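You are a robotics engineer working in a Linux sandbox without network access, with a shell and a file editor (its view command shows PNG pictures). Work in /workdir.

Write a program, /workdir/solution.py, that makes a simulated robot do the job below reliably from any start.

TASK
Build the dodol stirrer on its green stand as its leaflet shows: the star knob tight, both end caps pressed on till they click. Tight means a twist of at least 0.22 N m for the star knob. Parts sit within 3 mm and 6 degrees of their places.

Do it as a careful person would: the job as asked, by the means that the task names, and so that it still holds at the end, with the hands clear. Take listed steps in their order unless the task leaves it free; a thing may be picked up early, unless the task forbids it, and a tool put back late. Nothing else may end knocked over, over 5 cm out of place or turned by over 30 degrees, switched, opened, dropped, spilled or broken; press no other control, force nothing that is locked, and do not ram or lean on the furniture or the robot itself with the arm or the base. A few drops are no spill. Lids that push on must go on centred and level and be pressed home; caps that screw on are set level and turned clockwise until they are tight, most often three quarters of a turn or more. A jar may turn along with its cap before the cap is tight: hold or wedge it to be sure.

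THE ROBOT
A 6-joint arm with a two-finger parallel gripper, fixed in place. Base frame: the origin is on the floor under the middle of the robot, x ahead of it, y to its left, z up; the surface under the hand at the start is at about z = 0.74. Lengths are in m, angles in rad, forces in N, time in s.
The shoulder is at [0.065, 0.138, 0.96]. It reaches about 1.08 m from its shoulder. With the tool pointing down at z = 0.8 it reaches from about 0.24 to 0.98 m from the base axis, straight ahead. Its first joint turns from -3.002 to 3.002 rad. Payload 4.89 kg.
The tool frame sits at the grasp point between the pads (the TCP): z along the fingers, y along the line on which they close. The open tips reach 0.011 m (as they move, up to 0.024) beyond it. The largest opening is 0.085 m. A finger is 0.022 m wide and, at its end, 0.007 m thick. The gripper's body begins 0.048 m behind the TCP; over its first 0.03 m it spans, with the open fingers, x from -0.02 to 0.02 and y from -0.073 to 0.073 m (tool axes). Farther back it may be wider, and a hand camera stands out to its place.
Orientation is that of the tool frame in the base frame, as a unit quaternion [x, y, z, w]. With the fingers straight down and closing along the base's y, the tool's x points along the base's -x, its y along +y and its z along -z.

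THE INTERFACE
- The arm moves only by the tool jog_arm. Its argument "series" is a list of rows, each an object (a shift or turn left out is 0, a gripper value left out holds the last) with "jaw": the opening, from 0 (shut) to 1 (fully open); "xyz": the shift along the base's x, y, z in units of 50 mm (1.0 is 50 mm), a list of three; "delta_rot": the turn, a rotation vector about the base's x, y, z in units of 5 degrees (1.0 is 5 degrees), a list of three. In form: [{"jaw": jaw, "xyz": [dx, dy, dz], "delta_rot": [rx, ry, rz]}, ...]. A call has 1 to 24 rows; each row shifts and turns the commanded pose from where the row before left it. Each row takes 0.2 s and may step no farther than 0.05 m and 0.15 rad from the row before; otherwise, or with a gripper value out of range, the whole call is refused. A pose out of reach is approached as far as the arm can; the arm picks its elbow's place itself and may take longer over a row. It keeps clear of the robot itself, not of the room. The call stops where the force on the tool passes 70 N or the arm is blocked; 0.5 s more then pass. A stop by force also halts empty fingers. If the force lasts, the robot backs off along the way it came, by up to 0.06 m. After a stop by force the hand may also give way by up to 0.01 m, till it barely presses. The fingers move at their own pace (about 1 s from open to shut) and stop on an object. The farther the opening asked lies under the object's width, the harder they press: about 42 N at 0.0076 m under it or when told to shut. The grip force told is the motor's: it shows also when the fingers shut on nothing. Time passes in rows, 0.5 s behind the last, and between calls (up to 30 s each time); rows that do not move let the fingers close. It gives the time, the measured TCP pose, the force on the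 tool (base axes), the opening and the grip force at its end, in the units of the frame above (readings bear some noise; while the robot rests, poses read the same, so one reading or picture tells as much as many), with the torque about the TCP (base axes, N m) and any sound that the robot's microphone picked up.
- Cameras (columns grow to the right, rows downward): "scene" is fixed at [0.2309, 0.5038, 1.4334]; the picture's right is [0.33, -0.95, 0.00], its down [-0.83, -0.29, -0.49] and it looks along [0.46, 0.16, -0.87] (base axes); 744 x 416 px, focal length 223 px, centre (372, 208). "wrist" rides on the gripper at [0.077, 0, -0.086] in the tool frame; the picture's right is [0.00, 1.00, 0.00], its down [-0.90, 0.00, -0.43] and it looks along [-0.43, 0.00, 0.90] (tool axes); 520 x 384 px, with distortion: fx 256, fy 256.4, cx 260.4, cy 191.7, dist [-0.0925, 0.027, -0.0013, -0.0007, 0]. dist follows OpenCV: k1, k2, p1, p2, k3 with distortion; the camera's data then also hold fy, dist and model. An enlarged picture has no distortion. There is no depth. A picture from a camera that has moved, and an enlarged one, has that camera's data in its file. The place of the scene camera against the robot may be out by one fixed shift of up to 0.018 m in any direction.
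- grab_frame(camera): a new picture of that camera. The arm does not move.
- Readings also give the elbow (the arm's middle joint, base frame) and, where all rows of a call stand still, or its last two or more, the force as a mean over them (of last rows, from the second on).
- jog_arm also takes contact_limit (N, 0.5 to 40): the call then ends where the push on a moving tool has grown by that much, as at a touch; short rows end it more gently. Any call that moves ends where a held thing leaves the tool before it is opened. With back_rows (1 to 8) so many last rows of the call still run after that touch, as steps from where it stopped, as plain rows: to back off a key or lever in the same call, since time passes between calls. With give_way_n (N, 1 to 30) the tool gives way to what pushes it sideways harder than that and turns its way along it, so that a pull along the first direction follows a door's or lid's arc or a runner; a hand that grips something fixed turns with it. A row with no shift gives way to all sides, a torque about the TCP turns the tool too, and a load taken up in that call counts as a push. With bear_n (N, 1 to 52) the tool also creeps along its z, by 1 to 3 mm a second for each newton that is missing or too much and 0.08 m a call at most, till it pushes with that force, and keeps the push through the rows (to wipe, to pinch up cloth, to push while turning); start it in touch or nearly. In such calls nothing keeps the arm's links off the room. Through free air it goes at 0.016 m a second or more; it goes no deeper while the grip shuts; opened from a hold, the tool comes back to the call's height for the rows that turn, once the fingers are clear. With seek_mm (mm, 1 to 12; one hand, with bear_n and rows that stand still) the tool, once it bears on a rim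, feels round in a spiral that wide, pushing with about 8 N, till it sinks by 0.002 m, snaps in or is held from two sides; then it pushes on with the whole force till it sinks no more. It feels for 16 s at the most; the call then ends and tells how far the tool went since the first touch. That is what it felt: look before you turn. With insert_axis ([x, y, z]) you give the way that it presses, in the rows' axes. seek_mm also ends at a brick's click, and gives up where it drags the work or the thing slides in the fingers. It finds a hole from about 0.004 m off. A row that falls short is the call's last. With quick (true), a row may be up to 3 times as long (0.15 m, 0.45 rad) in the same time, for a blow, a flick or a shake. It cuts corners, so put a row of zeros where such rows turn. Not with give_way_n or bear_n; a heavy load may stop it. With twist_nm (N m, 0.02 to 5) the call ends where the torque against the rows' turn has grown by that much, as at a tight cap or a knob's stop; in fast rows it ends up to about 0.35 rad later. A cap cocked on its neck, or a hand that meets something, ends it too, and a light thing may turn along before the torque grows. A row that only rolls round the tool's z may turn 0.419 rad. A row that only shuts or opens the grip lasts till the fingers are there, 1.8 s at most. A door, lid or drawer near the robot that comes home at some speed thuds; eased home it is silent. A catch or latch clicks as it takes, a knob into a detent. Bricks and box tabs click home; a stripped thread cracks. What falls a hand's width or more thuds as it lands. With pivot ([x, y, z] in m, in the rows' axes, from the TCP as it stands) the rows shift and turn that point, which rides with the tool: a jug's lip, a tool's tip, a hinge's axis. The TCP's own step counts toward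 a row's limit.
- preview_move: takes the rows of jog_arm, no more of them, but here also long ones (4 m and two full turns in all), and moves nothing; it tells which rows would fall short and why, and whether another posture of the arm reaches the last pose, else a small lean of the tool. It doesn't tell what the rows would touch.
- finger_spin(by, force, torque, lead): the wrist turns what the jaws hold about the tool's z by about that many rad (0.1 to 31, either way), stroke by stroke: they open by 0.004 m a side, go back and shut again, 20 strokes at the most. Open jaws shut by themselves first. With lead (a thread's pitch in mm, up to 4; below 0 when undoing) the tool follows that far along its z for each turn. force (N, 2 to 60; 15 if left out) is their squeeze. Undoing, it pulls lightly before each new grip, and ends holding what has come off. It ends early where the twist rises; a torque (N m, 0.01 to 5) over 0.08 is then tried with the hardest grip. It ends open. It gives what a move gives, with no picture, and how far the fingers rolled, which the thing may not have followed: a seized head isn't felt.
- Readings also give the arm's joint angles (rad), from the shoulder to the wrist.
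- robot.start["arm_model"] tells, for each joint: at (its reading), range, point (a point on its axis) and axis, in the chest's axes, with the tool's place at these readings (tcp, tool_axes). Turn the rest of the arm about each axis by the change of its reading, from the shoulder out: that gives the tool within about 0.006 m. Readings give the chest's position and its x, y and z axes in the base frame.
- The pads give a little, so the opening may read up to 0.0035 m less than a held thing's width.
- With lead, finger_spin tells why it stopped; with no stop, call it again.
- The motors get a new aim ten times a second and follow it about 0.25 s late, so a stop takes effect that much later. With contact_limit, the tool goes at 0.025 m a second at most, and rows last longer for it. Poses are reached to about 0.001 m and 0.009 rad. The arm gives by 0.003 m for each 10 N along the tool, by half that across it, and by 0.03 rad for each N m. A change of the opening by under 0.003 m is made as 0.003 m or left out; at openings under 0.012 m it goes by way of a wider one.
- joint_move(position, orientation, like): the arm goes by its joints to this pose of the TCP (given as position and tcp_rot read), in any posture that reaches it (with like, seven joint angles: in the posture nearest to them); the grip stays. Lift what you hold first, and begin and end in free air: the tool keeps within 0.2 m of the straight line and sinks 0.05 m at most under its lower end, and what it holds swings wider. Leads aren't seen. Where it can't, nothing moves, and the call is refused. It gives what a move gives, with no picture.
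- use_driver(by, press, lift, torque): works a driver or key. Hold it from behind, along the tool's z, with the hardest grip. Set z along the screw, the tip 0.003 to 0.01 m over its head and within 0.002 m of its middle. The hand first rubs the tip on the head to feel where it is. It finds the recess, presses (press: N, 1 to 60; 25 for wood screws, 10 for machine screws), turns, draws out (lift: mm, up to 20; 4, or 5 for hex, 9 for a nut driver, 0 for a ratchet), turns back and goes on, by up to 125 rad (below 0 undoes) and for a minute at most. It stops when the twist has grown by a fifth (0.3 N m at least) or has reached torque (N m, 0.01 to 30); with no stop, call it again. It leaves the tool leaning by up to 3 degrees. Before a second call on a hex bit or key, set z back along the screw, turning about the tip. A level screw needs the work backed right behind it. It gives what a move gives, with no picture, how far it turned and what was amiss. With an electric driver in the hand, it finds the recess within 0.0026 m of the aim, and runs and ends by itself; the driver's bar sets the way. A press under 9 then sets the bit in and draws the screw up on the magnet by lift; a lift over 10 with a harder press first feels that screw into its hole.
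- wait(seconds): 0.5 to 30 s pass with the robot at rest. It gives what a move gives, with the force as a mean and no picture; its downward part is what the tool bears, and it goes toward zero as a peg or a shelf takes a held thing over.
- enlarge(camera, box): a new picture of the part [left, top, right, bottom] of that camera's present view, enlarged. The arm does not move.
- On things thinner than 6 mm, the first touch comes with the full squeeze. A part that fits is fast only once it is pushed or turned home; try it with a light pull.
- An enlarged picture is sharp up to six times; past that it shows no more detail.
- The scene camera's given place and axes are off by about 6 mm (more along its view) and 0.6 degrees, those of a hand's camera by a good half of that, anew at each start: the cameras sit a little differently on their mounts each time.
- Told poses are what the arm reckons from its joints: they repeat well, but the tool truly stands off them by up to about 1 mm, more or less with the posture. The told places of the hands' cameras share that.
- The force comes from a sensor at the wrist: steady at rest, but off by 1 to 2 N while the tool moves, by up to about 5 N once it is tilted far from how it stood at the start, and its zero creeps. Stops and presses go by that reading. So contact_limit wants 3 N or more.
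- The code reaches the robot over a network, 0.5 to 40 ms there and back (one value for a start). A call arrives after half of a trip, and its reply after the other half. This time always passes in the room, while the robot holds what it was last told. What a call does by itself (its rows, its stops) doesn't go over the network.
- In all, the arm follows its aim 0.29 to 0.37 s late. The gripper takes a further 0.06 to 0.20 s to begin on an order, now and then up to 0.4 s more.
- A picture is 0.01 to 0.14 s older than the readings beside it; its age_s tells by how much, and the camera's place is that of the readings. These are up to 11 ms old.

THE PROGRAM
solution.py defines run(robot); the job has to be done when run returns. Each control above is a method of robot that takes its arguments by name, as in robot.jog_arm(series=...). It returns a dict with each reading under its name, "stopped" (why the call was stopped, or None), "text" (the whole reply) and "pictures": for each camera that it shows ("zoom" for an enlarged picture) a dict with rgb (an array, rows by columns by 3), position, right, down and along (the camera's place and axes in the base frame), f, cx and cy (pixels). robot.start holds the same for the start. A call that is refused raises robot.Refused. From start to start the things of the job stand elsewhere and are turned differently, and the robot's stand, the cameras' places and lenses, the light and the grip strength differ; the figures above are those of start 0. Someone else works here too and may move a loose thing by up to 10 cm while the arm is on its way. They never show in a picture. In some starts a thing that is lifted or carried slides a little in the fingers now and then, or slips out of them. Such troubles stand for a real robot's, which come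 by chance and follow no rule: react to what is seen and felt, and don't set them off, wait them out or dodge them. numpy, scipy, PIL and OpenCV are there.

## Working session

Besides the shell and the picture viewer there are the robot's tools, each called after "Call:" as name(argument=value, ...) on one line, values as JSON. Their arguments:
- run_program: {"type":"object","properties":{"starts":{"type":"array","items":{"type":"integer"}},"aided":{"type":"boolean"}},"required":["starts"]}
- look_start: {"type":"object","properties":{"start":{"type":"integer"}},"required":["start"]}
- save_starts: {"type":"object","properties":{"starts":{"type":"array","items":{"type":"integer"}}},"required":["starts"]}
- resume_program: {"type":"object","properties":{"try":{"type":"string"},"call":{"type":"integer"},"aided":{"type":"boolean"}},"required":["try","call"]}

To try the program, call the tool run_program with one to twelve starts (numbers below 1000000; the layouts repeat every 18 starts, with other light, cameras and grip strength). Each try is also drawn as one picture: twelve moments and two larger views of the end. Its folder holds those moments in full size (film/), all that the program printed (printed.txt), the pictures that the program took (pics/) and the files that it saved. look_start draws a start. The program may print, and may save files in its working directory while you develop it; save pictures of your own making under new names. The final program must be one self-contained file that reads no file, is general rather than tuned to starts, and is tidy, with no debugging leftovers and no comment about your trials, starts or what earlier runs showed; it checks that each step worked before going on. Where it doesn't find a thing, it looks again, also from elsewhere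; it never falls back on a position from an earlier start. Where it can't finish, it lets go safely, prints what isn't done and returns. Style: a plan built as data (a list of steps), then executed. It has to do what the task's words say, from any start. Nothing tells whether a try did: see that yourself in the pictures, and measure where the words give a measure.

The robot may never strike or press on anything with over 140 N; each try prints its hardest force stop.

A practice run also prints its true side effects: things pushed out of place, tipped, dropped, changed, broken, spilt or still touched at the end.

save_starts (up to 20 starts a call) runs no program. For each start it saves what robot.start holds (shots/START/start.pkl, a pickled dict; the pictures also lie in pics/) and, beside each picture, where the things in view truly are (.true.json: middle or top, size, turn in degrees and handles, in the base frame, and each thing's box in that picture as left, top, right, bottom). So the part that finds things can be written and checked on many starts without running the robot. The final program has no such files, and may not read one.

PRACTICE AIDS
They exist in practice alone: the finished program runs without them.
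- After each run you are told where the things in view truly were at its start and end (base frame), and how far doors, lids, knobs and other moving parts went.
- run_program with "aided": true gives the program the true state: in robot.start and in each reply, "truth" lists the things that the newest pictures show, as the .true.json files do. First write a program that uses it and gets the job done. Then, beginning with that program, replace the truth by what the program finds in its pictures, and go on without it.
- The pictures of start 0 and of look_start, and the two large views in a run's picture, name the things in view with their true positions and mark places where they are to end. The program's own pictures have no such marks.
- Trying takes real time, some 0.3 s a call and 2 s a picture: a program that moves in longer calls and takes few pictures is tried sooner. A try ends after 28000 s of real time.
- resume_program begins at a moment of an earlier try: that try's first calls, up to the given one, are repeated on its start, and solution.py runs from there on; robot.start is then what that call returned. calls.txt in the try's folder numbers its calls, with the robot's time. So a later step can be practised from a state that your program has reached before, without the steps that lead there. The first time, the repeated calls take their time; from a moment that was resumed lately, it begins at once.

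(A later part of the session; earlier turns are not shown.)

```bash
cd /workdir/dev; cat p3_fit.py p4_search.py
```

```text
from p1_geometry import *  # DEV


# ---------------------------------------------------------------- pictures and edge fitting

class Camera:
    """What is learnt about one of the robot's cameras: the correction of its told place and its tone for the table."""

    def __init__(self, trust=1.0):
        self.mount = np.eye(4)
        self.table = np.log(np.array([130, 113, 99], np.float32))
        self.trust = trust


class Eye:
    """A pinhole view. `hidden` holds the faces of the robot's own parts before it."""

    def __init__(self, told, f, width, height, centre=None, source=Camera()):
        self.told, self.source, self.f, self.width, self.height = told, source, f, width, height
        self.centre = np.array([width / 2, height / 2] if centre is None else centre) - 0.5
        self.hidden = np.zeros((0, 3, 3))

    @property
    def camera(self):
        return self.told @ self.source.mount

    def pixels(self, seen):
        """Pixels of points given in the camera's frame."""
        return self.f * seen[..., :2] / np.maximum(seen[..., 2:], 1e-3) + self.centre

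    def project(self, points):
        return self.pixels(apply(inv(self.camera), points))

    def inside(self, pixels, margin=2):
        return ((pixels > margin) & (pixels < [self.width - 1 - margin, self.height - 1 - margin])).all(-1)

    def on_plane(self, pixels, z):
        """Where the pixels' rays meet a level plane."""
        flat = (np.asarray(pixels, float) - self.centre) / self.f
        rays = np.concatenate([flat, np.ones_like(flat[..., :1])], -1) @ self.camera[:3, :3].T
        return self.camera[:3, 3] + rays * ((z - self.camera[2, 3]) / rays[..., 2:])

    def takes_in(self, point, radius):
        seen = apply(inv(self.camera), point)
        return seen[2] > 0.02 and self.inside(self.pixels(seen), -1.5 * radius * self.f / seen[2])

    def scale(self, point):
        """Pixels to a metre at a point."""
        return self.f / max(apply(inv(self.camera), point)[2], 0.02)


class View(Eye):
    """An undistorted picture with its camera."""

    def __init__(self, picture, source):
        self.rgb = np.ascontiguousarray(picture['rgb'])
        axes = np.array([picture['right'], picture['down'], picture['along']]).T
        told = pose(Rotation.from_matrix(axes).as_matrix(), picture['position'])
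        super().__init__(told, picture['f'], *self.rgb.shape[1::-1], (picture['cx'], picture['cy']), source)
        self.tone = cv2.GaussianBlur(np.log(self.rgb.astype(np.float32) + 20), (0, 0), 0.8)

    def sample(self, image, points):
        """The values of an image of this view at points of the room, and which of them lie in the picture."""
        seen = apply(inv(self.camera), points)
        pixels = np.clip(self.pixels(seen), -9, 9999).astype(np.float32)
        return cv2.remap(image, pixels[..., 0], pixels[..., 1], cv2.INTER_LINEAR), self.inside(pixels) & (seen[..., 2] > 0.02)

    def shadow(self, faces):
        """A mask of the pixels that faces, given in the camera's frame, cover."""
        mask = np.zeros((self.height, self.width), np.uint8)
        for corners in self.pixels(faces[(faces[:, :, 2] > 0.01).all(1)]).round().astype(np.int32):
            cv2.fillConvexPoly(mask, corners, 1)
        return mask


def covered(points, faces, slack=0.8 * MM):
    """Which points lie behind one of the faces; both in the camera's frame."""
    if not len(faces) or not len(points):
        return np.zeros(len(points), bool)
    faces = faces[(faces[:, :, 2] > 0.005).all(1)]
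    flat, spot = faces[:, :, :2] / faces[:, :, 2:], points[:, :2] / points[:, 2:]
    faces = faces[((flat.max(1) > spot.min(0)) & (flat.min(1) < spot.max(0))).all(1)]
    a, b, c = faces[:, 0], faces[:, 1], faces[:, 2]
    sides = np.stack([np.cross(b, c), np.cross(c, a), np.cross(a, b)])
    volume = np.einsum('ij,ij->i', a, sides[0])
    front = volume < -1e-13
    sides = (sides[:, front] / volume[front, None]).astype(np.float32)
    near = (points * (1 - slack / np.linalg.norm(points, axis=1, keepdims=True))).astype(np.float32)
    u, v, w = (near @ side.T for side in sides)
    return ((u >= 0) & (v >= 0) & (w >= 0) & (u + v + w > 1)).any(1)


def outline(shape, T, view, others=None, count=320):
    """Points on the edges of a shape that a view shows: (edge numbers, points in the shape's frame)."""
    seen = inv(view.camera) @ T
    eye = inv(seen)[:3, 3]
    edges = shape.edges
    ray = eye - edges[:, 0]
    first, second = (np.einsum('ij,ij->i', ray, edges[:, k]) > 0 for k in (2, 3))
    chosen = np.flatnonzero((first != second) | (shape.creased & first))
    ends = view.pixels(apply(seen, edges[chosen, :2]))
    length = np.minimum(np.linalg.norm(ends[:, 1] - ends[:, 0], axis=1), 2000)
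    total = np.r_[0, np.cumsum(length)]
    step = max(total[-1] / count, 2.5)
    marks = np.arange(step / 2, total[-1], step)
    k = np.searchsorted(total, marks) - 1
    number, part = chosen[k], ((marks - total[k]) / length[k])[:, None]
    points = edges[number, 0] * (1 - part) + edges[number, 1] * part
    there = apply(seen, points)
    keep = view.inside(view.pixels(there)) & (there[:, 2] > 0.02)
    number, points, there = number[keep], points[keep], there[keep]
    faces = [apply(seen, shape.faces), view.hidden]
    if others is not None:
        faces.append(apply(inv(view.camera), others))
    keep = ~covered(there, np.concatenate(faces))
    return number[keep], points[keep]


class Match:
    """The edges in a picture that lie near a shape's outline, and how a motion would shift that outline."""

    def __init__(self, shape, T, view, visible, reach):
        self.number, self.local = visible
        self.trust = view.source.trust
        seen = inv(view.camera) @ T
        self.points = apply(T, self.local)
        self.seen = apply(seen, self.local)
        way = unit(shape.edges[self.number, 1] - shape.edges[self.number, 0]) @ seen[:3, :3].T
        self.pixels = view.pixels(self.seen)
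        along = unit(view.pixels(self.seen + 1e-4 * way) - self.pixels)
        self.normal = np.c_[-along[:, 1], along[:, 0]]
        depth = self.seen[:, 2:]
        self.slope = np.c_[self.normal, -(self.normal * self.seen[:, :2]).sum(1, keepdims=True) / depth] * view.f / depth
        self.world_slope = self.slope @ view.camera[:3, :3].T
        self.offsets, self.strength = self._search(view, along, reach)

    def _search(self, view, along, reach, keep=5):
        steps = np.arange(-reach - 2, reach + 3, dtype=np.float32)
        lines = []
        for side in (-1.5, 0, 1.5):
            at = (self.pixels + side * along)[:, None] + steps[:, None] * self.normal[:, None]
            at = at.astype(np.float32)
            lines.append(cv2.remap(view.tone, at[..., 0], at[..., 1], cv2.INTER_LINEAR, borderMode=cv2.BORDER_REPLICATE))
        mean = sum(lines) / 3
        across = contrast((mean[:, 2:] - mean[:, :-2]) / 2)
        edge = np.maximum(across - contrast((lines[2] - lines[0])[:, 1:-1] / 3), 0)
        left, mid, right = across[:, :-2], across[:, 1:-1], across[:, 2:]
        peak = np.where((mid > left) & (mid >= right), edge[:, 1:-1], 0)
        exact = steps[2:-2] + 0.5 * (left - right) / np.minimum(left - 2 * mid + right, -1e-9)
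        best = np.argsort(-peak / (1 + np.abs(steps[2:-2]) / reach), axis=1)[:, :keep]
        peak = np.take_along_axis(peak, best, 1)
        return np.where(peak > 0, np.take_along_axis(exact, best, 1), 99), peak ** 2 / (peak ** 2 + 0.025 ** 2)

    def pull(self, shifted, spread):
        """For each point: how far its edge is off, and the weight of that."""
        off = self.offsets - shifted[:, None]
        weight = self.strength * np.exp(-0.5 * (off / spread) ** 2)
        total = weight.sum(1)
        return (weight * off).sum(1) / (total + 1e-9), total / (total + 0.15)

    def support(self, shifted, spread):
        return (self.strength * np.exp(-0.5 * ((self.offsets - shifted[:, None]) / spread) ** 2)).max(1)

    def by_body(self, about):
        """Pixel shift for a turn about a point and a shift of the shape, in base axes."""
        return np.c_[np.cross(self.points - about, self.world_slope), self.world_slope]

    def by_mount(self):
        """Pixel shift for a turn and a shift of the camera, in its own axes."""
        return -np.c_[np.cross(self.seen, self.slope), self.slope]


def contrast(step):
    """The size of a step in log colour; a change of hue counts more than one of brightness."""
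    grey = step.mean(-1, keepdims=True)
    return np.sqrt(grey[..., 0] ** 2 + 3 * ((step - grey) ** 2).mean(-1))
from p3_fit import *  # DEV
from p2_parts import *  # DEV


# ---------------------------------------------------------------- searching a picture for a thing

# A colour is a set of ramps (weights, from, to) over red less green, green less blue and lightness, all against the table's.
COLOURS = {
    'green': [((-1, 0, 0), 0.14, 0.28), ((0, 1, 0), -0.3, -0.15)],
    'yellow': [((0, 1, 0), 0.27, 0.45)],
    'red': [((1, 0, 0), 0.28, 0.42), ((1, -1, 0), 0.2, 0.35)],
    'blue': [((0, -1, 0), 0.18, 0.32)],
    'brown': [((1, -0.45, -0.12), 0.04, 0.1), ((-1, 0, 0), -0.45, -0.35), ((1, 0, 0), 0.02, 0.08)],
    'wood': [((1, 1, 0.3), 0.12, 0.25), ((1, 0, 0), 0.02, 0.07)],
    'black': [((-1, -1, 0), 0.06, 0.16), ((0, 0, -1), -0.15, 0.25), ((1, 0, 0), -0.27, -0.18), ((0, 1, 0), -0.33, -0.23)],
    'white': [((-1, -1, 0), 0.06, 0.14), ((0, 0, 1), 0.15, 0.4), ((1, 0, 0), -0.25, -0.17)],
    'grey': [((-1, -1, 0), 0.06, 0.16), ((1, 0, 0), -0.22, -0.15)],
    'mirror': [],
}


def likeness(tone, colour, table):
    """How much each pixel looks like a colour, from 0 to 1."""
    shade = (tone - table) @ np.array([[1, -1, 0], [0, 1, -1], [1 / 3, 1 / 3, 1 / 3]], np.float32).T
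    like = np.full(tone.shape[:-1], 1.0 if COLOURS[colour] else 0.0, np.float32)
    for weights, low, high in COLOURS[colour]:
        like *= np.clip((shade @ np.float32(weights) - low) / (high - low), 0, 1)
    return like


@functools.cache
def rests(kind):
    """The attitudes in which a kind lies still on a level top, the upright one first."""
    planes = ConvexHull(kind.shape.corners - kind.weight_at).equations
    planes = planes[np.argsort(-planes[:, 3])]
    plumb = -planes[:, 3:] * planes[:, :3]
    steady = (plumb @ planes[:, :3].T + planes[:, 3]).max(1) < 0.005 * MM
    downs = []
    for down in planes[steady, :3]:
        alike = np.array([apply(spin(a), down) for a in np.arange(0, 2 * np.pi, 2 * np.pi / (kind.fold or 48))])
        if all((alike @ known).max() < np.cos(12 * DEG) for known in downs):
            downs.append(down)
    return [rot(swing(down, -EZ)) for down in sorted(downs, key=lambda down: down[2])]


def template_size(kind):
    return np.clip(kind.shape.radius / (1.4 * MM), 18, 45)


@functools.cache
def attitudes(kind, which):
    """Turns to try, with the height of the middle for each: 'upright', 'resting' or 'any'."""
    step = 4.5 / template_size(kind)
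    headings = lambda fold: [spin(a)[:3, :3] for a in np.linspace(0, 2 * np.pi / fold, int(2 * np.pi / fold / step) + 1, endpoint=False)]
    turns = headings(kind.fold) if kind.fold else [np.eye(3)]
    if which == 'resting':
        turns += [H @ R for R in rests(kind)[1:] for H in headings(1)]
    if which == 'any':
        step = 0.22
        rolls = headings(kind.fold) if kind.fold else [np.eye(3)]
        turns = [rot(swing(EZ, up)) @ H for up in sphere(260) for H in rolls]
    turns = np.array(turns)
    return turns, TABLE_Z + 4 * MM - ((kind.shape.corners - kind.shape.middle) @ turns[:, 2].T).min(0)


@functools.cache
class Templates:
    """How a kind looks from all sides: points on its visible edges and on its visible paint, in its own frame."""
    SIDES = sphere(260)
    EDGE_POINTS, PAINT_POINTS = 72, 24

    def __init__(self, kind):
        self.kind = kind
        n = len(self.SIDES)
        self.ready = np.zeros(n, bool)
        self.points, self.ways = np.zeros((2, n, self.EDGE_POINTS, 3), np.float32)
        self.paint = np.zeros((n, self.PAINT_POINTS, 3), np.float32)

    def _make(self, k):
        shape, side = self.kind.shape, self.SIDES[k]
        axes = rot(swing(EZ, -side))
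        away = max(0.45, 2.5 * shape.radius)
        eye = Eye(pose(axes, shape.middle + away * side), 280 * away / shape.radius, 1000, 1000)
        number, points = outline(shape, np.eye(4), eye, count=300)
        pick = np.linspace(0, len(points) - 1, self.EDGE_POINTS).astype(int)
        self.points[k] = points[pick]
        self.ways[k] = unit(shape.edges[number[pick], 1] - shape.edges[number[pick], 0])
        spots = painted_spots(self.kind, np.eye(4), eye)
        self.paint[k] = spots[np.linspace(0, len(spots) - 1, self.PAINT_POINTS).astype(int)]
        self.ready[k] = True

    def seen_from(self, sides):
        nearest = np.argmax(sides @ self.SIDES.T, axis=1)
        for k in set(nearest[~self.ready[nearest]]):
            self._make(k)
        return self.points[nearest], self.ways[nearest], self.paint[nearest]


def painted_spots(kind, T, view, others=None):
    """Points of a thing's paint that a view shows, in the thing's frame."""
    seen = inv(view.camera) @ T
    there = apply(seen, kind.spots)
    faces = [apply(seen, kind.shape.faces), view.hidden] + ([] if others is None else [apply(inv(view.camera), others)])
    return kind.spots[view.inside(view.pixels(there)) & ~covered(there, np.concatenate(faces))]


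def edge_maps(tone, bins=8):
    """For each direction across an edge: how surely such an edge lies at or next to a pixel."""
    dx, dy = (cv2.Sobel(tone, cv2.CV_32F, *d) / 8 for d in ((1, 0), (0, 1)))
    dx, dy = (np.dstack([d.mean(2), d - d.mean(2, keepdims=True)]) for d in (dx, dy))
    xx, yy, xy = (dx * dx).sum(2), (dy * dy).sum(2), (dx * dy).sum(2)
    power = xx + yy
    strength = power / (power + 0.04 ** 2) * np.sqrt(power / (cv2.dilate(power, np.ones((3, 3))) + 1e-9))
    maps = []
    for k in range(bins):
        agree = ((xx - yy) * np.cos(2 * np.pi * k / bins) + 2 * xy * np.sin(2 * np.pi * k / bins)) / (power + 1e-9)
        found = cv2.dilate((strength * np.maximum(agree, 0) ** 2).astype(np.float32), np.ones((2, 2)))
        found = cv2.GaussianBlur(found, (0, 0), 0.7)
        maps.append(found - 0.7 * cv2.blur(found, (15, 15)))
    return np.array(maps)


def match_templates(kind, view, spot, turns, heights, slack, size, keep):
    """The best poses of a kind whose middle shows near a spot, among the turns with their middles' heights."""
    shape, camera = kind.shape, view.camera
    pixel = view.project(spot)
    zoom = size / (shape.radius * view.scale(spot))
    reach = int(np.ceil(slack / shape.radius * size / 2)) * 2
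    half = int(1.7 * size) + reach + 3
    fine = int(np.ceil(1 / zoom))
    warp = np.c_[fine * zoom * np.eye(2), fine * (half + 0.5 - zoom * pixel) - 0.5]
    tone = cv2.warpAffine(view.tone, warp, (fine * (2 * half + 1),) * 2, borderMode=cv2.BORDER_REPLICATE)
    tone = cv2.GaussianBlur(cv2.resize(tone, (2 * half + 1,) * 2, interpolation=cv2.INTER_AREA), (0, 0), 0.5)
    maps = np.concatenate([edge_maps(tone), likeness(tone, kind.colour, view.source.table)[None]])
    middles = view.on_plane(np.tile(pixel, (len(turns), 1)), heights[:, None])
    sides = np.einsum('hji,hj->hi', turns, unit(camera[:3, 3] - middles))
    points, ways, paint = Templates(kind).seen_from(sides)
    to_camera = (camera[:3, :3].T @ turns).transpose(0, 2, 1)
    origin = apply(inv(camera), middles)[:, None]
    flat = lambda local: (view.pixels((local - shape.middle) @ to_camera + origin) - pixel) * zoom
    at = flat(points)
    along = flat(points + 1e-3 * ways) - at
    layer = np.round(np.arctan2(along[..., 0], -along[..., 1]) / np.pi * 8).astype(int) % 8
    layer = np.c_[layer, np.full(paint.shape[:2], 8)]
    at = np.clip(np.round(np.concatenate([at, flat(paint)], 1)).astype(int), reach + 1 - half, half - reach - 1) + half
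    weight = np.r_[np.full(points.shape[1], 1 / points.shape[1]), np.full(paint.shape[1], 0.4 / paint.shape[1])].astype(np.float32)
    windows = np.lib.stride_tricks.sliding_window_view(maps, (2 * reach + 1,) * 2, (1, 2))
    scores, shifts = [], []
    for h in range(len(turns)):
        total = weight @ windows[layer[h], at[h, :, 1] - reach, at[h, :, 0] - reach].reshape(len(weight), -1)
        best = total.argmax()
        scores.append(total[best])
        shifts.append(divmod(best, 2 * reach + 1)[::-1])
    found = []
    for h in np.argsort(scores)[::-1][:30 * keep]:
        middle = view.on_plane(pixel + (np.array(shifts[h]) - reach) / zoom, heights[h])
        T = pose(turns[h], middle - turns[h] @ shape.middle)
        if all(apart(kind, T, other) > 0.3 * shape.radius for other in found):
            found.append(T)
        if len(found) == keep:
            break
    return found


def apart(kind, A, B):
    """How far the farthest corner of a thing moves between two poses, turns that don't show aside."""
    B = nearest_twin(kind, B, A)
    corners = kind.shape.corners[::len(kind.shape.corners) // 24 + 1]
    return np.linalg.norm(apply(A, corners) - apply(B, corners), axis=1).max()


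def nearest_twin(kind, T, like):
    """Of the poses that look the same as T, the one nearest to another."""
    turn = heading(inv(T) @ like)
    period = 2 * np.pi / kind.fold if kind.fold else 1e-9
    return T @ spin(turn - wrap(turn, period))


def matches(kind, T, views, spread, others=None, count=260):
    """The edges near a thing's outline in each view that shows it, with the spread in pixels."""
    middle = apply(T, kind.shape.middle)
    for view in views:
        visible = outline(kind.shape, T, view, others, count) if view.takes_in(middle, kind.shape.radius) else [[]]
        if len(visible[0]) > 5:
            width = max(spread * view.scale(middle), 0.9)
            yield view, Match(kind.shape, T, view, visible, int(2.2 * width + 2)), width


def solve(terms, doubt, drift=0.0):
    """The step that lays outlines on their edges. `doubt` is each unknown's spread, `drift` how far it has gone already."""
    firm = 1 / np.asarray(doubt) ** 2
    step = np.zeros(len(firm))
    for _ in range(5):
        H, g = np.diag(firm), -firm * (step + drift)
        for match, J, width in terms:
            off, weight = match.pull(J @ step, width)
            weight = 0.2 * match.trust * weight / width ** 2
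            H, g = H + (J.T * weight) @ J, g + J.T @ (weight * off)
        step = step + np.linalg.solve(H, g)
    return step


FREE = np.array([0.25, 0.25, 0.25, 0.02, 0.02, 0.006])
UPRIGHT = np.array([1e-6, 1e-6, 0.25, 0.02, 0.02, 0.006])
ON_LEVEL = np.array([1e-6, 1e-6, 0.25, 0.02, 0.02, 1e-6])


def refine(kind, T, views, spreads, doubt=FREE, others=None, count=260, frame=None):
    """Fits a pose to the edges in the views; gives the pose and the share of its outline that was found.

    `doubt` tells how far it may turn about and shift along the axes of `frame`, by default the base's axes at its middle.
    """
    about = apply(T, kind.shape.middle) if frame is None else frame[:3, 3]
    axes = np.eye(6) if frame is None else np.kron(np.eye(2), frame[:3, :3])
    drift = np.zeros(6)
    for spread in spreads:
        terms = [(match, match.by_body(about) @ axes, width) for _, match, width in matches(kind, T, views, spread * MM, others, count)]
        if not terms:
            return T, 0.0
        step = solve(terms, doubt, drift)
        turn, way = (axes @ step).reshape(2, 3)
        T, about, drift = moved(turned(T, turn, about), way), about + way, drift + step
    return T, np.concatenate([match.support(J @ step, width) for match, J, width in terms]).mean()


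def best_fit(kind, guesses, views, spreads, doubt, others=None, frame=None):
    """Fits from several first guesses and gives the best result; the first guess is preferred a little."""
    rough = [refine(kind, T, views, spreads[:2], doubt, others, 130, frame) for T in guesses]
    order = np.argsort([-support - 0.03 * (k == 0) for k, (_, support) in enumerate(rough)])
    return max((refine(kind, guesses[k], views, spreads, doubt, others, frame=frame) for k in order[:3]), key=lambda fit: fit[1])


def calibrate(things, views, cameras, spreads, room):
    """Corrects the cameras' mounts, and the places of things that stand level, until the views agree."""
    doubt = np.r_[np.tile([0.02] * 3 + [0.01] * 3, len(cameras)), np.tile(ON_LEVEL, len(things))]
    for spread in spreads:
        terms = []
        for k, thing in enumerate(things, len(cameras)):
            for view, match, width in matches(thing.kind, thing.T, views, spread * MM, room.faces_round(thing), 400):
                J = np.zeros((len(match.points), len(doubt) // 6, 6))
                J[:, k] = match.by_body(thing.middle)
                J[:, cameras.index(view.source)] = match.by_mount()
                terms.append((match, J.reshape(len(J), -1), width))
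        steps = solve(terms, doubt).reshape(-1, 6)
        for camera, step in zip(cameras, steps):
            camera.mount = camera.mount @ pose(rot(step[:3]), step[3:])
        for thing, step in zip(things, steps[len(cameras):]):
            thing.T = moved(turned(thing.T, step[:3], thing.middle), step[3:])
```

```bash
cd /workdir/dev; cat p5_room.py p5b_find.py p6_motion.py
```

```text
from p4_search import *  # DEV


# ---------------------------------------------------------------- what stands on the table

UNSEEN_HEIGHT = 0.17
GRAIN = 0.05 * MM


class Thing:
    def __init__(self, kind, T, views=()):
        self.kind, self.T, self.views = kind, T, list(views)
        self.fitted = self.level = self.sure = False
        self._relief = None, None

    @property
    def loose(self):
        return not self.fitted and self.kind not in (STAND, BOARD, LEAFLET)

    @property
    def middle(self):
        return apply(self.T, self.kind.shape.middle)

    @property
    def faces(self):
        return apply(self.T, self.kind.shape.faces)

    def relief(self, grid):
        """The thing's top as a patch of the room's height map: (first cell, heights)."""
        placed = grid @ self.T
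        if not np.array_equal(placed, self._relief[0]):
            self._relief = placed, top_heights(apply(placed, self.kind.shape.faces) / MM)
        return self._relief[1]


def top_heights(faces):
    first = np.floor(faces[..., :2].min((0, 1))).astype(int) - 1
    faces = faces - np.r_[first, 0]
    heights = np.zeros(np.ceil(faces[..., :2].max((0, 1))).astype(int)[::-1] + 2, np.float32)
    normals = unit(np.cross(faces[:, 1] - faces[:, 0], faces[:, 2] - faces[:, 0]))
    for face, normal in zip(faces[normals[:, 2] > 0.01], normals[normals[:, 2] > 0.01]):
        low, high = np.floor(face.min(0)).astype(int), np.ceil(face.max(0)).astype(int) + 1
        patch = heights[low[1]:high[1], low[0]:high[0]]
        mask = cv2.fillConvexPoly(np.zeros(patch.shape, np.uint8), (16 * (face[:, :2] - low[:2])).astype(np.int32), 1, shift=4)
        x, y = np.arange(low[0], high[0]) - face[0, 0], np.arange(low[1], high[1])[:, None] - face[0, 1]
        plane = face[0, 2] - (normal[0] * x + normal[1] * y) / normal[2]
        np.maximum(patch, mask * np.clip(plane, face[:, 2].min(), face[:, 2].max()), out=patch)
    return first, (heights * (MM / GRAIN)).astype(np.int16)


class Room:
    """The table and its things. The table's frame is the stand's: x towards the side wall, y towards the back wall.

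    Until they are seen, the walls are taken to be close and the whole table to be covered with tall things.
    """

    def __init__(self, stand, things):
        self.stand, self.things = stand, things
        self.side, self.back, self.front = 0.51, 0.33, -0.38
        self.unseen_height = UNSEEN_HEIGHT

    @property
    def frame(self):
        return spin(heading(self.stand.T), (*self.stand.T[:2, 3], TABLE_Z))

    def all(self, kind):
        return [thing for thing in self.things if thing.kind is kind]

    def one(self, kind):
        return self.all(kind)[0]

    def but(self, *things):
        return [thing for thing in self.things if thing not in things]

    def holders(self):
        """The poses of paddles that stand in the board's holders."""
        return [board.T @ H for board in self.all(BOARD) for H in HOLDERS]

    def faces_round(self, thing):
        return self.faces_near(thing.middle, thing.kind.shape.radius, [thing])

    def faces_near(self, point, radius, without=()):
        """The faces of the things that could hide something near a point."""
        near = [thing.faces for thing in self.things
                if thing not in without and np.linalg.norm(thing.middle - point) < radius + thing.kind.shape.radius + 0.1]
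        return np.concatenate(near + [np.zeros((0, 3, 3))])


class Space:
    """Tells how much room some things leave around the hand and the arm: a height map, widened by several margins (mm)."""
    MARGINS = (1, 2, 4, 7, 12)
    CORNER, CELLS = (-0.75, -0.6), (1100, 1450)
    BALL = sphere(44)[sphere(44)[:, 2] < 0.15]

    def __init__(self, room, things, arm=None, unseen_height=0.0):
        self.room, self.arm = room, arm
        self.grid = inv(room.frame @ shift(*self.CORNER))
        self.heights = np.zeros(self.CELLS, np.int16)
        self.heights[int((-0.4 - self.CORNER[1]) / MM):] = unseen_height / GRAIN
        if unseen_height and not room.all(LEAFLET):
            self.heights[int((0.15 - self.CORNER[1]) / MM):] = 0.28 / GRAIN
        for thing in things:
            (x, y), patch = thing.relief(self.grid)
            cells = self.heights[max(y, 0):max(y + patch.shape[0], 0), max(x, 0):max(x + patch.shape[1], 0)]
            np.maximum(cells, patch[max(-y, 0):, max(-x, 0):][:cells.shape[0], :cells.shape[1]], out=cells)

    def widened(self):
        maps = [self.heights]
        for more, form in zip(np.diff((0, *self.MARGINS)), (cv2.MORPH_CROSS, cv2.MORPH_RECT) + (cv2.MORPH_ELLIPSE,) * 3):
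            maps.append(cv2.dilate(maps[-1], cv2.getStructuringElement(form, (2 * int(more) + 1,) * 2)))
        return [heights.ravel() for heights in maps[1:]]

    def cells(self, points):
        at = apply(self.grid / MM, points)
        x, y = (np.clip(at[..., k] + 0.5, 0, self.CELLS[1 - k] - 1).astype(int) for k in (0, 1))
        return y * self.CELLS[1] + x, at

    def ground(self, points):
        return self.heights.ravel()[self.cells(points)[0]] * GRAIN + TABLE_Z

    def gap(self, points, above=0.0):
        """The margin in mm that the points keep sideways from everything that reaches up to `above` mm under them."""
        cells, at = self.cells(points)
        wall = min((self.room.side - self.CORNER[0]) / MM - at[:, 0].max(), (self.room.back - self.CORNER[1]) / MM - at[:, 1].max())
        levels = (at[:, 2] - above) * (MM / GRAIN)
        for margin, heights in zip(self.MARGINS[::-1], self.widened[::-1]):
            touching = levels <= heights[cells]
            if not touching.any():
                return min(margin, wall - 2)
            cells, levels = cells[touching], levels[touching]
        return min(0, wall - 2)

    def hand_gap(self, T, opening, above=0.8):
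        hand = Hand.at(opening)
        tips = self.gap(apply(T, hand.tip_points), above)
        return tips if tips <= 0 else min(tips, self.gap(apply(T, hand.back_points), above + 3))

    def arm_gap(self, q):
        centres, radii = self.arm.balls(q)
        return self.gap((centres[:, None] + (radii[:, None, None] + 2 * MM) * self.BALL).reshape(-1, 3), 8)
from p5_room import *  # DEV


# ---------------------------------------------------------------- finding things

def unexplained(view, room, colour):
    """Where a view shows a colour (for mirroring steel: sharp edges) that no known thing accounts for."""
    to_camera = inv(view.camera)
    if colour == 'mirror':
        steps = [cv2.Sobel(view.tone, cv2.CV_32F, *d) / 8 for d in ((1, 0), (0, 1))]
        found = np.clip(np.hypot(*(np.abs(step).max(2) for step in steps)) / 0.03 - 0.7, 0, 1)
    else:
        found = likeness(view.tone, colour, view.source.table)
    mask = view.shadow(view.hidden)
    blind = mask.copy()
    for thing in room.things:
        if thing.kind is LEAFLET or thing.kind.colour == colour or colour == 'mirror':
            shadow = view.shadow(apply(to_camera, thing.faces))
            if thing.kind is LEAFLET:
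                blind |= shadow
            elif thing.kind is BOARD and colour == 'mirror':
                shadow[:] = 0
                edges = view.project(apply(thing.T, BOARD.shape.edges[:, :2]))
                cv2.polylines(shadow, list(edges.round().astype(np.int32)), False, 1, 3)
            mask |= shadow
    grown = cv2.dilate(mask, np.ones((int(8 * MM * view.f / 0.5) | 1,) * 2, np.uint8))
    return found * (1 - grown), 1 - blind.astype(np.float32)


def likely_spots(kind, views, room, count, region):
    """The places on the table where a kind's colour shows most; `region` is a grid of points 3 mm apart."""
    paint = kind.spots.mean(0)
    size = np.linalg.norm((kind.spots - paint)[:, :2], axis=1).mean() / (3 * MM)
    points = region + min(paint[2] + 4 * MM, 0.035) * EZ
    total, seen = np.zeros((2, *region.shape[:2]), np.float32)
    for view in views:
        values, inside = view.sample(np.dstack(unexplained(view, room, kind.colour)), points)
        total += values[..., 0] * inside
        seen += values[..., 1] * inside
    share = total / (seen + 0.5)
    share = cv2.GaussianBlur(share, (0, 0), 0.7 * size) - 0.6 * cv2.GaussianBlur(share, (0, 0), 2 * size)
    spots = []
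    while len(spots) < count and share.max() > 0.015:
        row, column = np.unravel_index(share.argmax(), share.shape)
        spots.append(points[row, column])
        cv2.circle(share, (int(column), int(row)), int(1.7 * size + 2), 0, -1)
    return spots


def paint_share(kind, T, views, others=None):
    """How much of a thing's visible paint has its colour in the views."""
    shares = [[1.0]]
    for view in views if COLOURS[kind.colour] else ():
        spots = painted_spots(kind, T, view, others)
        if len(spots):
            shares.append(likeness(view.sample(view.tone, apply(T, spots)[None])[0], kind.colour, view.source.table)[0])
    return np.concatenate(shares).mean()


def credibility(kind, T, support, views, others):
    """A score for a fitted pose that is over 0.5 for a sure one."""
    sunk = TABLE_Z - apply(T, kind.shape.corners)[:, 2].min()
    shown = sum(len(outline(kind.shape, T, view, others, 100)[0]) for view in views)
    return (support - 0.3 * (1 - paint_share(kind, T, views, others)) + 0.03 * (tilt(T) < 5 * DEG)
            - 30 * max(sunk - 2 * MM, 0) - 0.4 * max(1 - shown / 40, 0))


def sighting(kind, spot, views, room, which, slack=None):
    """The pose that best explains what the views show near a spot, with its score."""
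    radius = kind.shape.radius
    if slack is None:
        slack = np.linalg.norm((kind.spots.mean(0) - kind.shape.middle)[:2]) + 0.45 * radius + 4 * MM
    others = room.faces_near(spot, radius + slack)
    views = [view for view in views if view.takes_in(spot, radius)]

    def clearness(view):
        ring = apply(inv(view.camera), spot + 0.6 * radius * sphere(24)[:12])
        open_to = view.inside(view.pixels(ring)) & ~covered(ring, np.concatenate([view.hidden, apply(inv(view.camera), others)]))
        return open_to.mean() ** 2 * view.scale(spot) * unit(view.camera[:3, 3] - spot)[2]

    views = sorted(views, key=clearness, reverse=True)[:4]
    size = template_size(kind) if which != 'any' else min(template_size(kind), 24)
    starts = []
    for view in views[:2]:
        for T in match_templates(kind, view, spot, *attitudes(kind, which), slack, size, 6 if which == 'any' else 4):
            if all(apart(kind, T, other) > 0.1 * radius for other in starts):
                starts.append(T)
    doubt = UPRIGHT if which == 'upright' else FREE
    coarse = max(2.2 * radius / size / MM, 2.0)
    rough = [refine(kind, T, views[:3], [coarse, 0.6 * coarse], doubt, None, 120) for T in starts]
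    best = -1, None
    for T, _ in sorted(rough, key=lambda fit: -fit[1])[:3]:
        T, support = refine(kind, T, views, [0.5 * coarse, 1.0, 0.8], doubt, others)
        best = max(best, (credibility(kind, T, support, views, others), T), key=lambda entry: entry[0])
    return best


def find(kind, views, room, region, count=1, refuted=()):
    """Looks for things of a kind that the room doesn't hold yet; gives (score, pose) for each, the best first.

    Places where a closer look has shown no such thing are passed over.
    """
    def new(middle, poses):
        return all(np.linalg.norm(apply(T, kind.shape.middle) - middle) > 0.5 * kind.shape.radius for T in poses)

    def look(spot, which):
        score, T = sighting(kind, spot, views, room, which)
        return score if T is not None and new(apply(T, kind.shape.middle), refuted) else -1, T, spot

    first = 'upright' if kind in (STAND, BOARD, PAN) else 'resting'
    seen = [look(spot, first) for spot in likely_spots(kind, views, room, count + 4 + len(refuted), region)]
    seen.sort(key=lambda entry: -entry[0])
    for k, (score, T, spot) in enumerate(seen):
        if first == 'resting' and (k < count and (score < 0.6 or tilt(T) > 5 * DEG) or seen[:count][-1][0] < 0.45):
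            seen[k] = max(seen[k], look(spot, 'any'), key=lambda entry: entry[0])
    found = []
    for score, T, _ in sorted(seen, key=lambda entry: -entry[0]):
        if score > 0.27 and new(apply(T, kind.shape.middle), [other for _, other in found]):
            found.append((score, T))
    return found[:count]


def table_grid(frame, x_span, y_span):
    x, y = np.meshgrid(np.arange(*x_span, 3 * MM), np.arange(*y_span, 3 * MM))
    return apply(frame, np.stack([x, y, 0 * x], -1))


def table_tone(views, frame):
    """The colour that the bare table has in the views."""
    points = table_grid(frame, (-0.3, 0.45), (-0.42, -0.2))[::3, ::3]
    return np.median(np.concatenate([tone[inside] for tone, inside in (view.sample(view.tone, points) for view in views)]), axis=0)


def table_edge(views, frame, span, strip):
    """How far along a frame's x the brown table gives way to the yellow wall."""
    points = table_grid(frame, span, strip)
    total = count = 0
    for view in views:
        tone, inside = view.sample(view.tone, points)
        yellow = np.clip((tone - view.source.table) @ np.float32([-1, 2, -1]), -0.05, 0.15)
        both = inside[:, 3:] & inside[:, :-3]
        total, count = total + ((yellow[:, 3:] - yellow[:, :-3]) * both).sum(0), count + both.sum(0)
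    return span[0] + 3 * MM * (1.5 + np.argmax(total / (count + 50)))


def find_leaflet(views, frame):
    """The pose behind the stand at which the card's rim is whiter than what lies just outside it."""
    low, high = LEAFLET.shape.corners[:, 0].max(), rot([-29.5 * DEG, 0, 0]) @ EZ
    rim = lambda out: np.r_[np.linspace(-low * EX, low * EX, 16) - out * high,
                            np.concatenate([np.linspace(0.02 * high, 0.28 * high, 10) + side * (low + out) * EX for side in (-1, 1)])]
    places = table_grid(frame, (-0.25, 0.2), (0.1, 0.22)).reshape(-1, 1, 3)
    best = -np.inf, None
    for turn in heading(frame) + np.arange(-8, 9) * DEG:
        score = 0
        for view in views:
            blue = view.tone[..., 2]
            (inner, seen), (outer, too) = (view.sample(blue, places + apply(spin(turn), rim(out))) for out in (-4 * MM, 4 * MM))
            score = score + (np.clip(inner - outer, -0.3, 0.5) * seen * too).sum(1)
        best = max(best, (score.max(), spin(turn, places[score.argmax(), 0])), key=lambda entry: entry[0])
    return best[1]
from p5b_find import *  # DEV


# ---------------------------------------------------------------- moving and looking

class Trouble(Exception):
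    """Something didn't go as planned."""


class Slipped(Trouble):
    """The held thing has left the fingers."""


class Driver:
    """The robot's controls in terms of poses."""
    STEP, TURN = 0.045, 0.13

    def __init__(self, robot):
        self.robot = robot
        self.arm = Arm(robot.start)
        self.reply = robot.start
        self.opening = robot.start['grip_width']
        self.cameras = {'wrist': Camera(), 'scene': Camera(0.3)}
        self.lenses = robot.start['pictures']
        self.scene = View(self.lenses['scene'], self.cameras['scene'])
        self.camera_in_hand = inv(self.tool) @ View(self.lenses['wrist'], None).told

    @property
    def tool(self):
        return pose(Rotation.from_quat(self.reply['tcp_rot']).as_matrix(), self.reply['position'])

    @property
    def joints(self):
        return np.delete(self.reply['joint angles'], 2)

    @property
    def width(self):
        return self.reply['grip_width']

    def follow(self, poses, opening=None, **options):
        """Goes through the poses, a row for each; gives the reason if it was stopped."""
        poses = [self.tool, *poses]
        rows = [{'xyz': ((B[:3, 3] - A[:3, 3]) / 0.05).tolist(), 'delta_rot': (rotvec(B @ inv(A)) / (5 * DEG)).tolist()}
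                for A, B in zip(poses, poses[1:])]
        if opening is not None:
            self.opening = opening
            rows[0]['jaw'] = float(np.clip(opening / FULL_OPENING, 0, 1))
        for k in range(0, len(rows), 24):
            self.reply = self.robot.jog_arm(series=rows[k:k + 24], **options)
            if 'left the tool' in (self.reply['stopped'] or ''):
                raise Slipped('a part slipped out of the fingers')
            if self.reply['stopped']:
                break
        return self.reply['stopped']

    def line(self, A, B, step=STEP):
        count = int(max(np.linalg.norm(B[:3, 3] - A[:3, 3]) / step, angle_between(A, B) / self.TURN * self.STEP / step)) + 1
        return [between(A, B, k / count) for k in range(1, count + 1)]

    def straight(self, T, step=STEP, **options):
        return self.follow(self.line(self.tool, T, step), **options)

    def set_jaws(self, opening):
        self.follow([self.tool], opening)

    def sweep(self, corners):
        """Joint angles along a path through the corners, no more than a row apart."""
        path = []
        for a, b in zip(corners, corners[1:]):
            fine = [self.arm.tool_pose(q) for q in np.linspace(a, b, 5)]
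            rows = max(max(np.linalg.norm(B[:3, 3] - A[:3, 3]) / self.STEP, angle_between(A, B) / self.TURN)
                       for A, B in zip(fine, fine[1:]))
            path += list(np.linspace(a, b, int(4 * rows) + 2)[1:]) if rows > 1e-3 else []
        return path

    def route(self, goal, gap):
        """A path of joint angles that keeps the best margin; `gap` tells the margin at a set of angles."""
        start = self.joints
        drawn_in = lambda q, s: q + s * np.r_[0, np.array([-0.2, 1.75, 1.55, np.pi / 2]) - q[1:5], 0]
        ways = [[start, drawn_in(start, a), drawn_in(goal, b), goal] for a, b in itertools.product((0, 0.25, 0.5, 1), repeat=2)]
        ways += [[start, *(drawn_in(q, 1) + turn * np.eye(6)[0] for q in (start, goal)), goal] for turn in (0.3, 0.6)]
        ways.sort(key=lambda way: np.abs(np.diff(way, axis=0) * [1, 1, 1, 0.4, 0.4, 0.3]).max(1).sum())
        ends = gap(start), gap(goal)
        for wanted in (12, 4):
            for way in ways:
                path = self.sweep(way)
                checks = [(a + b) / 2 for a, b in zip([start] + path, path)] + path
                if all(gap(q) >= min(wanted, *(end + 100 * np.abs(q - at).max() for end, at in zip(ends, (start, goal)))) - 1 for q in checks):
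                    return path
        return None

    def travel(self, T, space, load=None, opening=None):
        """Goes to a pose in free air, if there is a way; `load` holds the points of a held thing in the tool frame."""
        def gap(q):
            tool = self.arm.tool_pose(q)
            gaps = [space.arm_gap(q), *(space.hand_gap(tool, o, 10) for o in openings)]
            return min(gaps if load is None else gaps + [space.gap(apply(tool, load), 10)])

        openings = {self.width} if opening is None else {self.width, opening}
        goal = self.arm.joints(T, 0.0)
        path = None if goal is None else self.route(goal, gap)
        if path is None:
            return False
        poses = [self.arm.tool_pose(q) for q in path[:-1]] + [T]
        poses = [B for A, C in zip([self.tool] + poses, poses) for B in self.line(A, C, 1.08 * self.STEP)]
        stopped = self.follow(poses, opening)
        if stopped:
            raise Trouble(stopped)
        return True

    def eye(self, camera, tool=None):
        if camera == 'scene':
            return self.scene
        lens = self.lenses[camera]
        told = (self.tool if tool is None else tool) @ self.camera_in_hand
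        return Eye(told, lens['f'], *lens['rgb'].shape[1::-1], (lens['cx'], lens['cy']), self.cameras[camera])

    def enlarge(self, camera, box):
        picture = self.robot.enlarge(camera=camera, box=[int(round(edge)) for edge in box])['pictures']['zoom']
        return self._view(camera, picture)

    def _view(self, camera, picture):
        view = View(picture, self.cameras[camera])
        if camera == 'wrist':
            view.tool = view.told @ inv(self.camera_in_hand)
            self.reply = dict(self.reply, position=view.tool[:3, 3], tcp_rot=Rotation.from_matrix(view.tool[:3, :3]).as_quat())
            view.hidden = apply(inv(self.camera_in_hand @ view.source.mount), Hand.at(max(self.width, 0)).faces)
        else:
            view.hidden = apply(inv(view.camera), self.arm.faces(self.joints, max(self.width, 0)))
        return view

    def close_up(self, camera, points):
        """An enlarged picture that takes in the points, as far as the camera sees them."""
        eye = self.eye(camera)
        size = np.array([eye.width, eye.height])
        pixels = np.clip(eye.project(points), 0, size)
        low, high = pixels.min(0), pixels.max(0)
        span = size * np.clip(((high - low) / size).max(), 1 / 6, 1)
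        corner = np.clip((low + high - span) / 2, 0, size - span)
        return self.enlarge(camera, np.r_[corner, corner + span])

    def panorama(self, camera, box, zoom):
        """One sharp picture of a large part of a camera's view, joined from enlarged ones."""
        eye = self.eye(camera)
        size = np.array([eye.width, eye.height])
        low, high, span = np.maximum(box[:2], 0), np.minimum(box[2:], size), size / zoom
        high = np.maximum(high, np.minimum(low + span, size))
        low = np.minimum(low, high - span)
        counts = np.ceil((high - low - 5) / (span - 5) - 0.01).astype(int)
        corners = itertools.product(*(np.linspace(low[k], high[k] - span[k], counts[k]) for k in (0, 1)))
        tiles = [self.enlarge(camera, np.r_[corner, corner + span]) for corner in corners]
        return self._view(camera, joined(tiles))


def joined(tiles):
    """One picture from overlapping ones of the same camera, evened out in brightness."""
    f = np.mean([tile.f for tile in tiles])
    size = np.array([tiles[0].width, tiles[0].height])
    first = np.min([-tile.centre * f / tile.f for tile in tiles], 0)
    extent = tuple((np.max([(size - tile.centre) * f / tile.f for tile in tiles], 0) - first).astype(int))
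    feather = cv2.distanceTransform(np.pad(np.ones(size[::-1] - 2, np.uint8), 1), cv2.DIST_L1, 3)
    total, weight = np.zeros((*extent[::-1], 3), np.float32), np.zeros(extent[::-1], np.float32)
    for tile in tiles:
        warp = np.c_[f / tile.f * np.eye(2), -first - tile.centre * f / tile.f]
        share, rgb = cv2.warpAffine(feather, warp, extent), cv2.warpAffine(tile.rgb, warp, extent).astype(np.float32)
        both = (share > 1) & (weight > 1)
        if both.sum() > 200:
            rgb *= np.median(total[both] / weight[both, None] / (rgb[both] + 0.5), axis=0)
        total += share[..., None] * rgb
        weight += share
    columns = np.flatnonzero((weight > 0).mean(0) > 0.85)[2:-2]
    rows = np.flatnonzero((weight[:, columns] > 0).mean(1) > 0.98)
    rgb = (total / np.maximum(weight, 1e-6)[..., None])[rows[0]:rows[-1], columns[0]:columns[-1]]
    right, down, along, position = tiles[0].told[:3].T
    return {'rgb': np.clip(rgb, 0, 255).astype(np.uint8), 'f': f, 'cx': 0.5 - first[0] - columns[0], 'cy': 0.5 - first[1] - rows[0],
            'right': right, 'down': down, 'along': along, 'position': position}


def tool_facing(azimuth, pitch):
    """The tool's axes when its camera side faces away from an azimuth and its fingers are raised towards it."""
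    y = bearing(azimuth + np.pi / 2)
    z = np.sin(pitch) * bearing(azimuth) - np.cos(pitch) * EZ
    return np.array([np.cross(y, z), y, z]).T


def viewpoint(target, distance, azimuth, pitch, above_axis=14 * DEG):
    """The tool pose from which the hand's camera has a target in the part of its picture that the fingers leave free."""
    R = tool_facing(azimuth, pitch)
    ray = R @ CAMERA[:3, :3] @ [0, -np.sin(above_axis), np.cos(above_axis)]
    return pose(R, target - distance * ray - R @ CAMERA[:3, 3])
```

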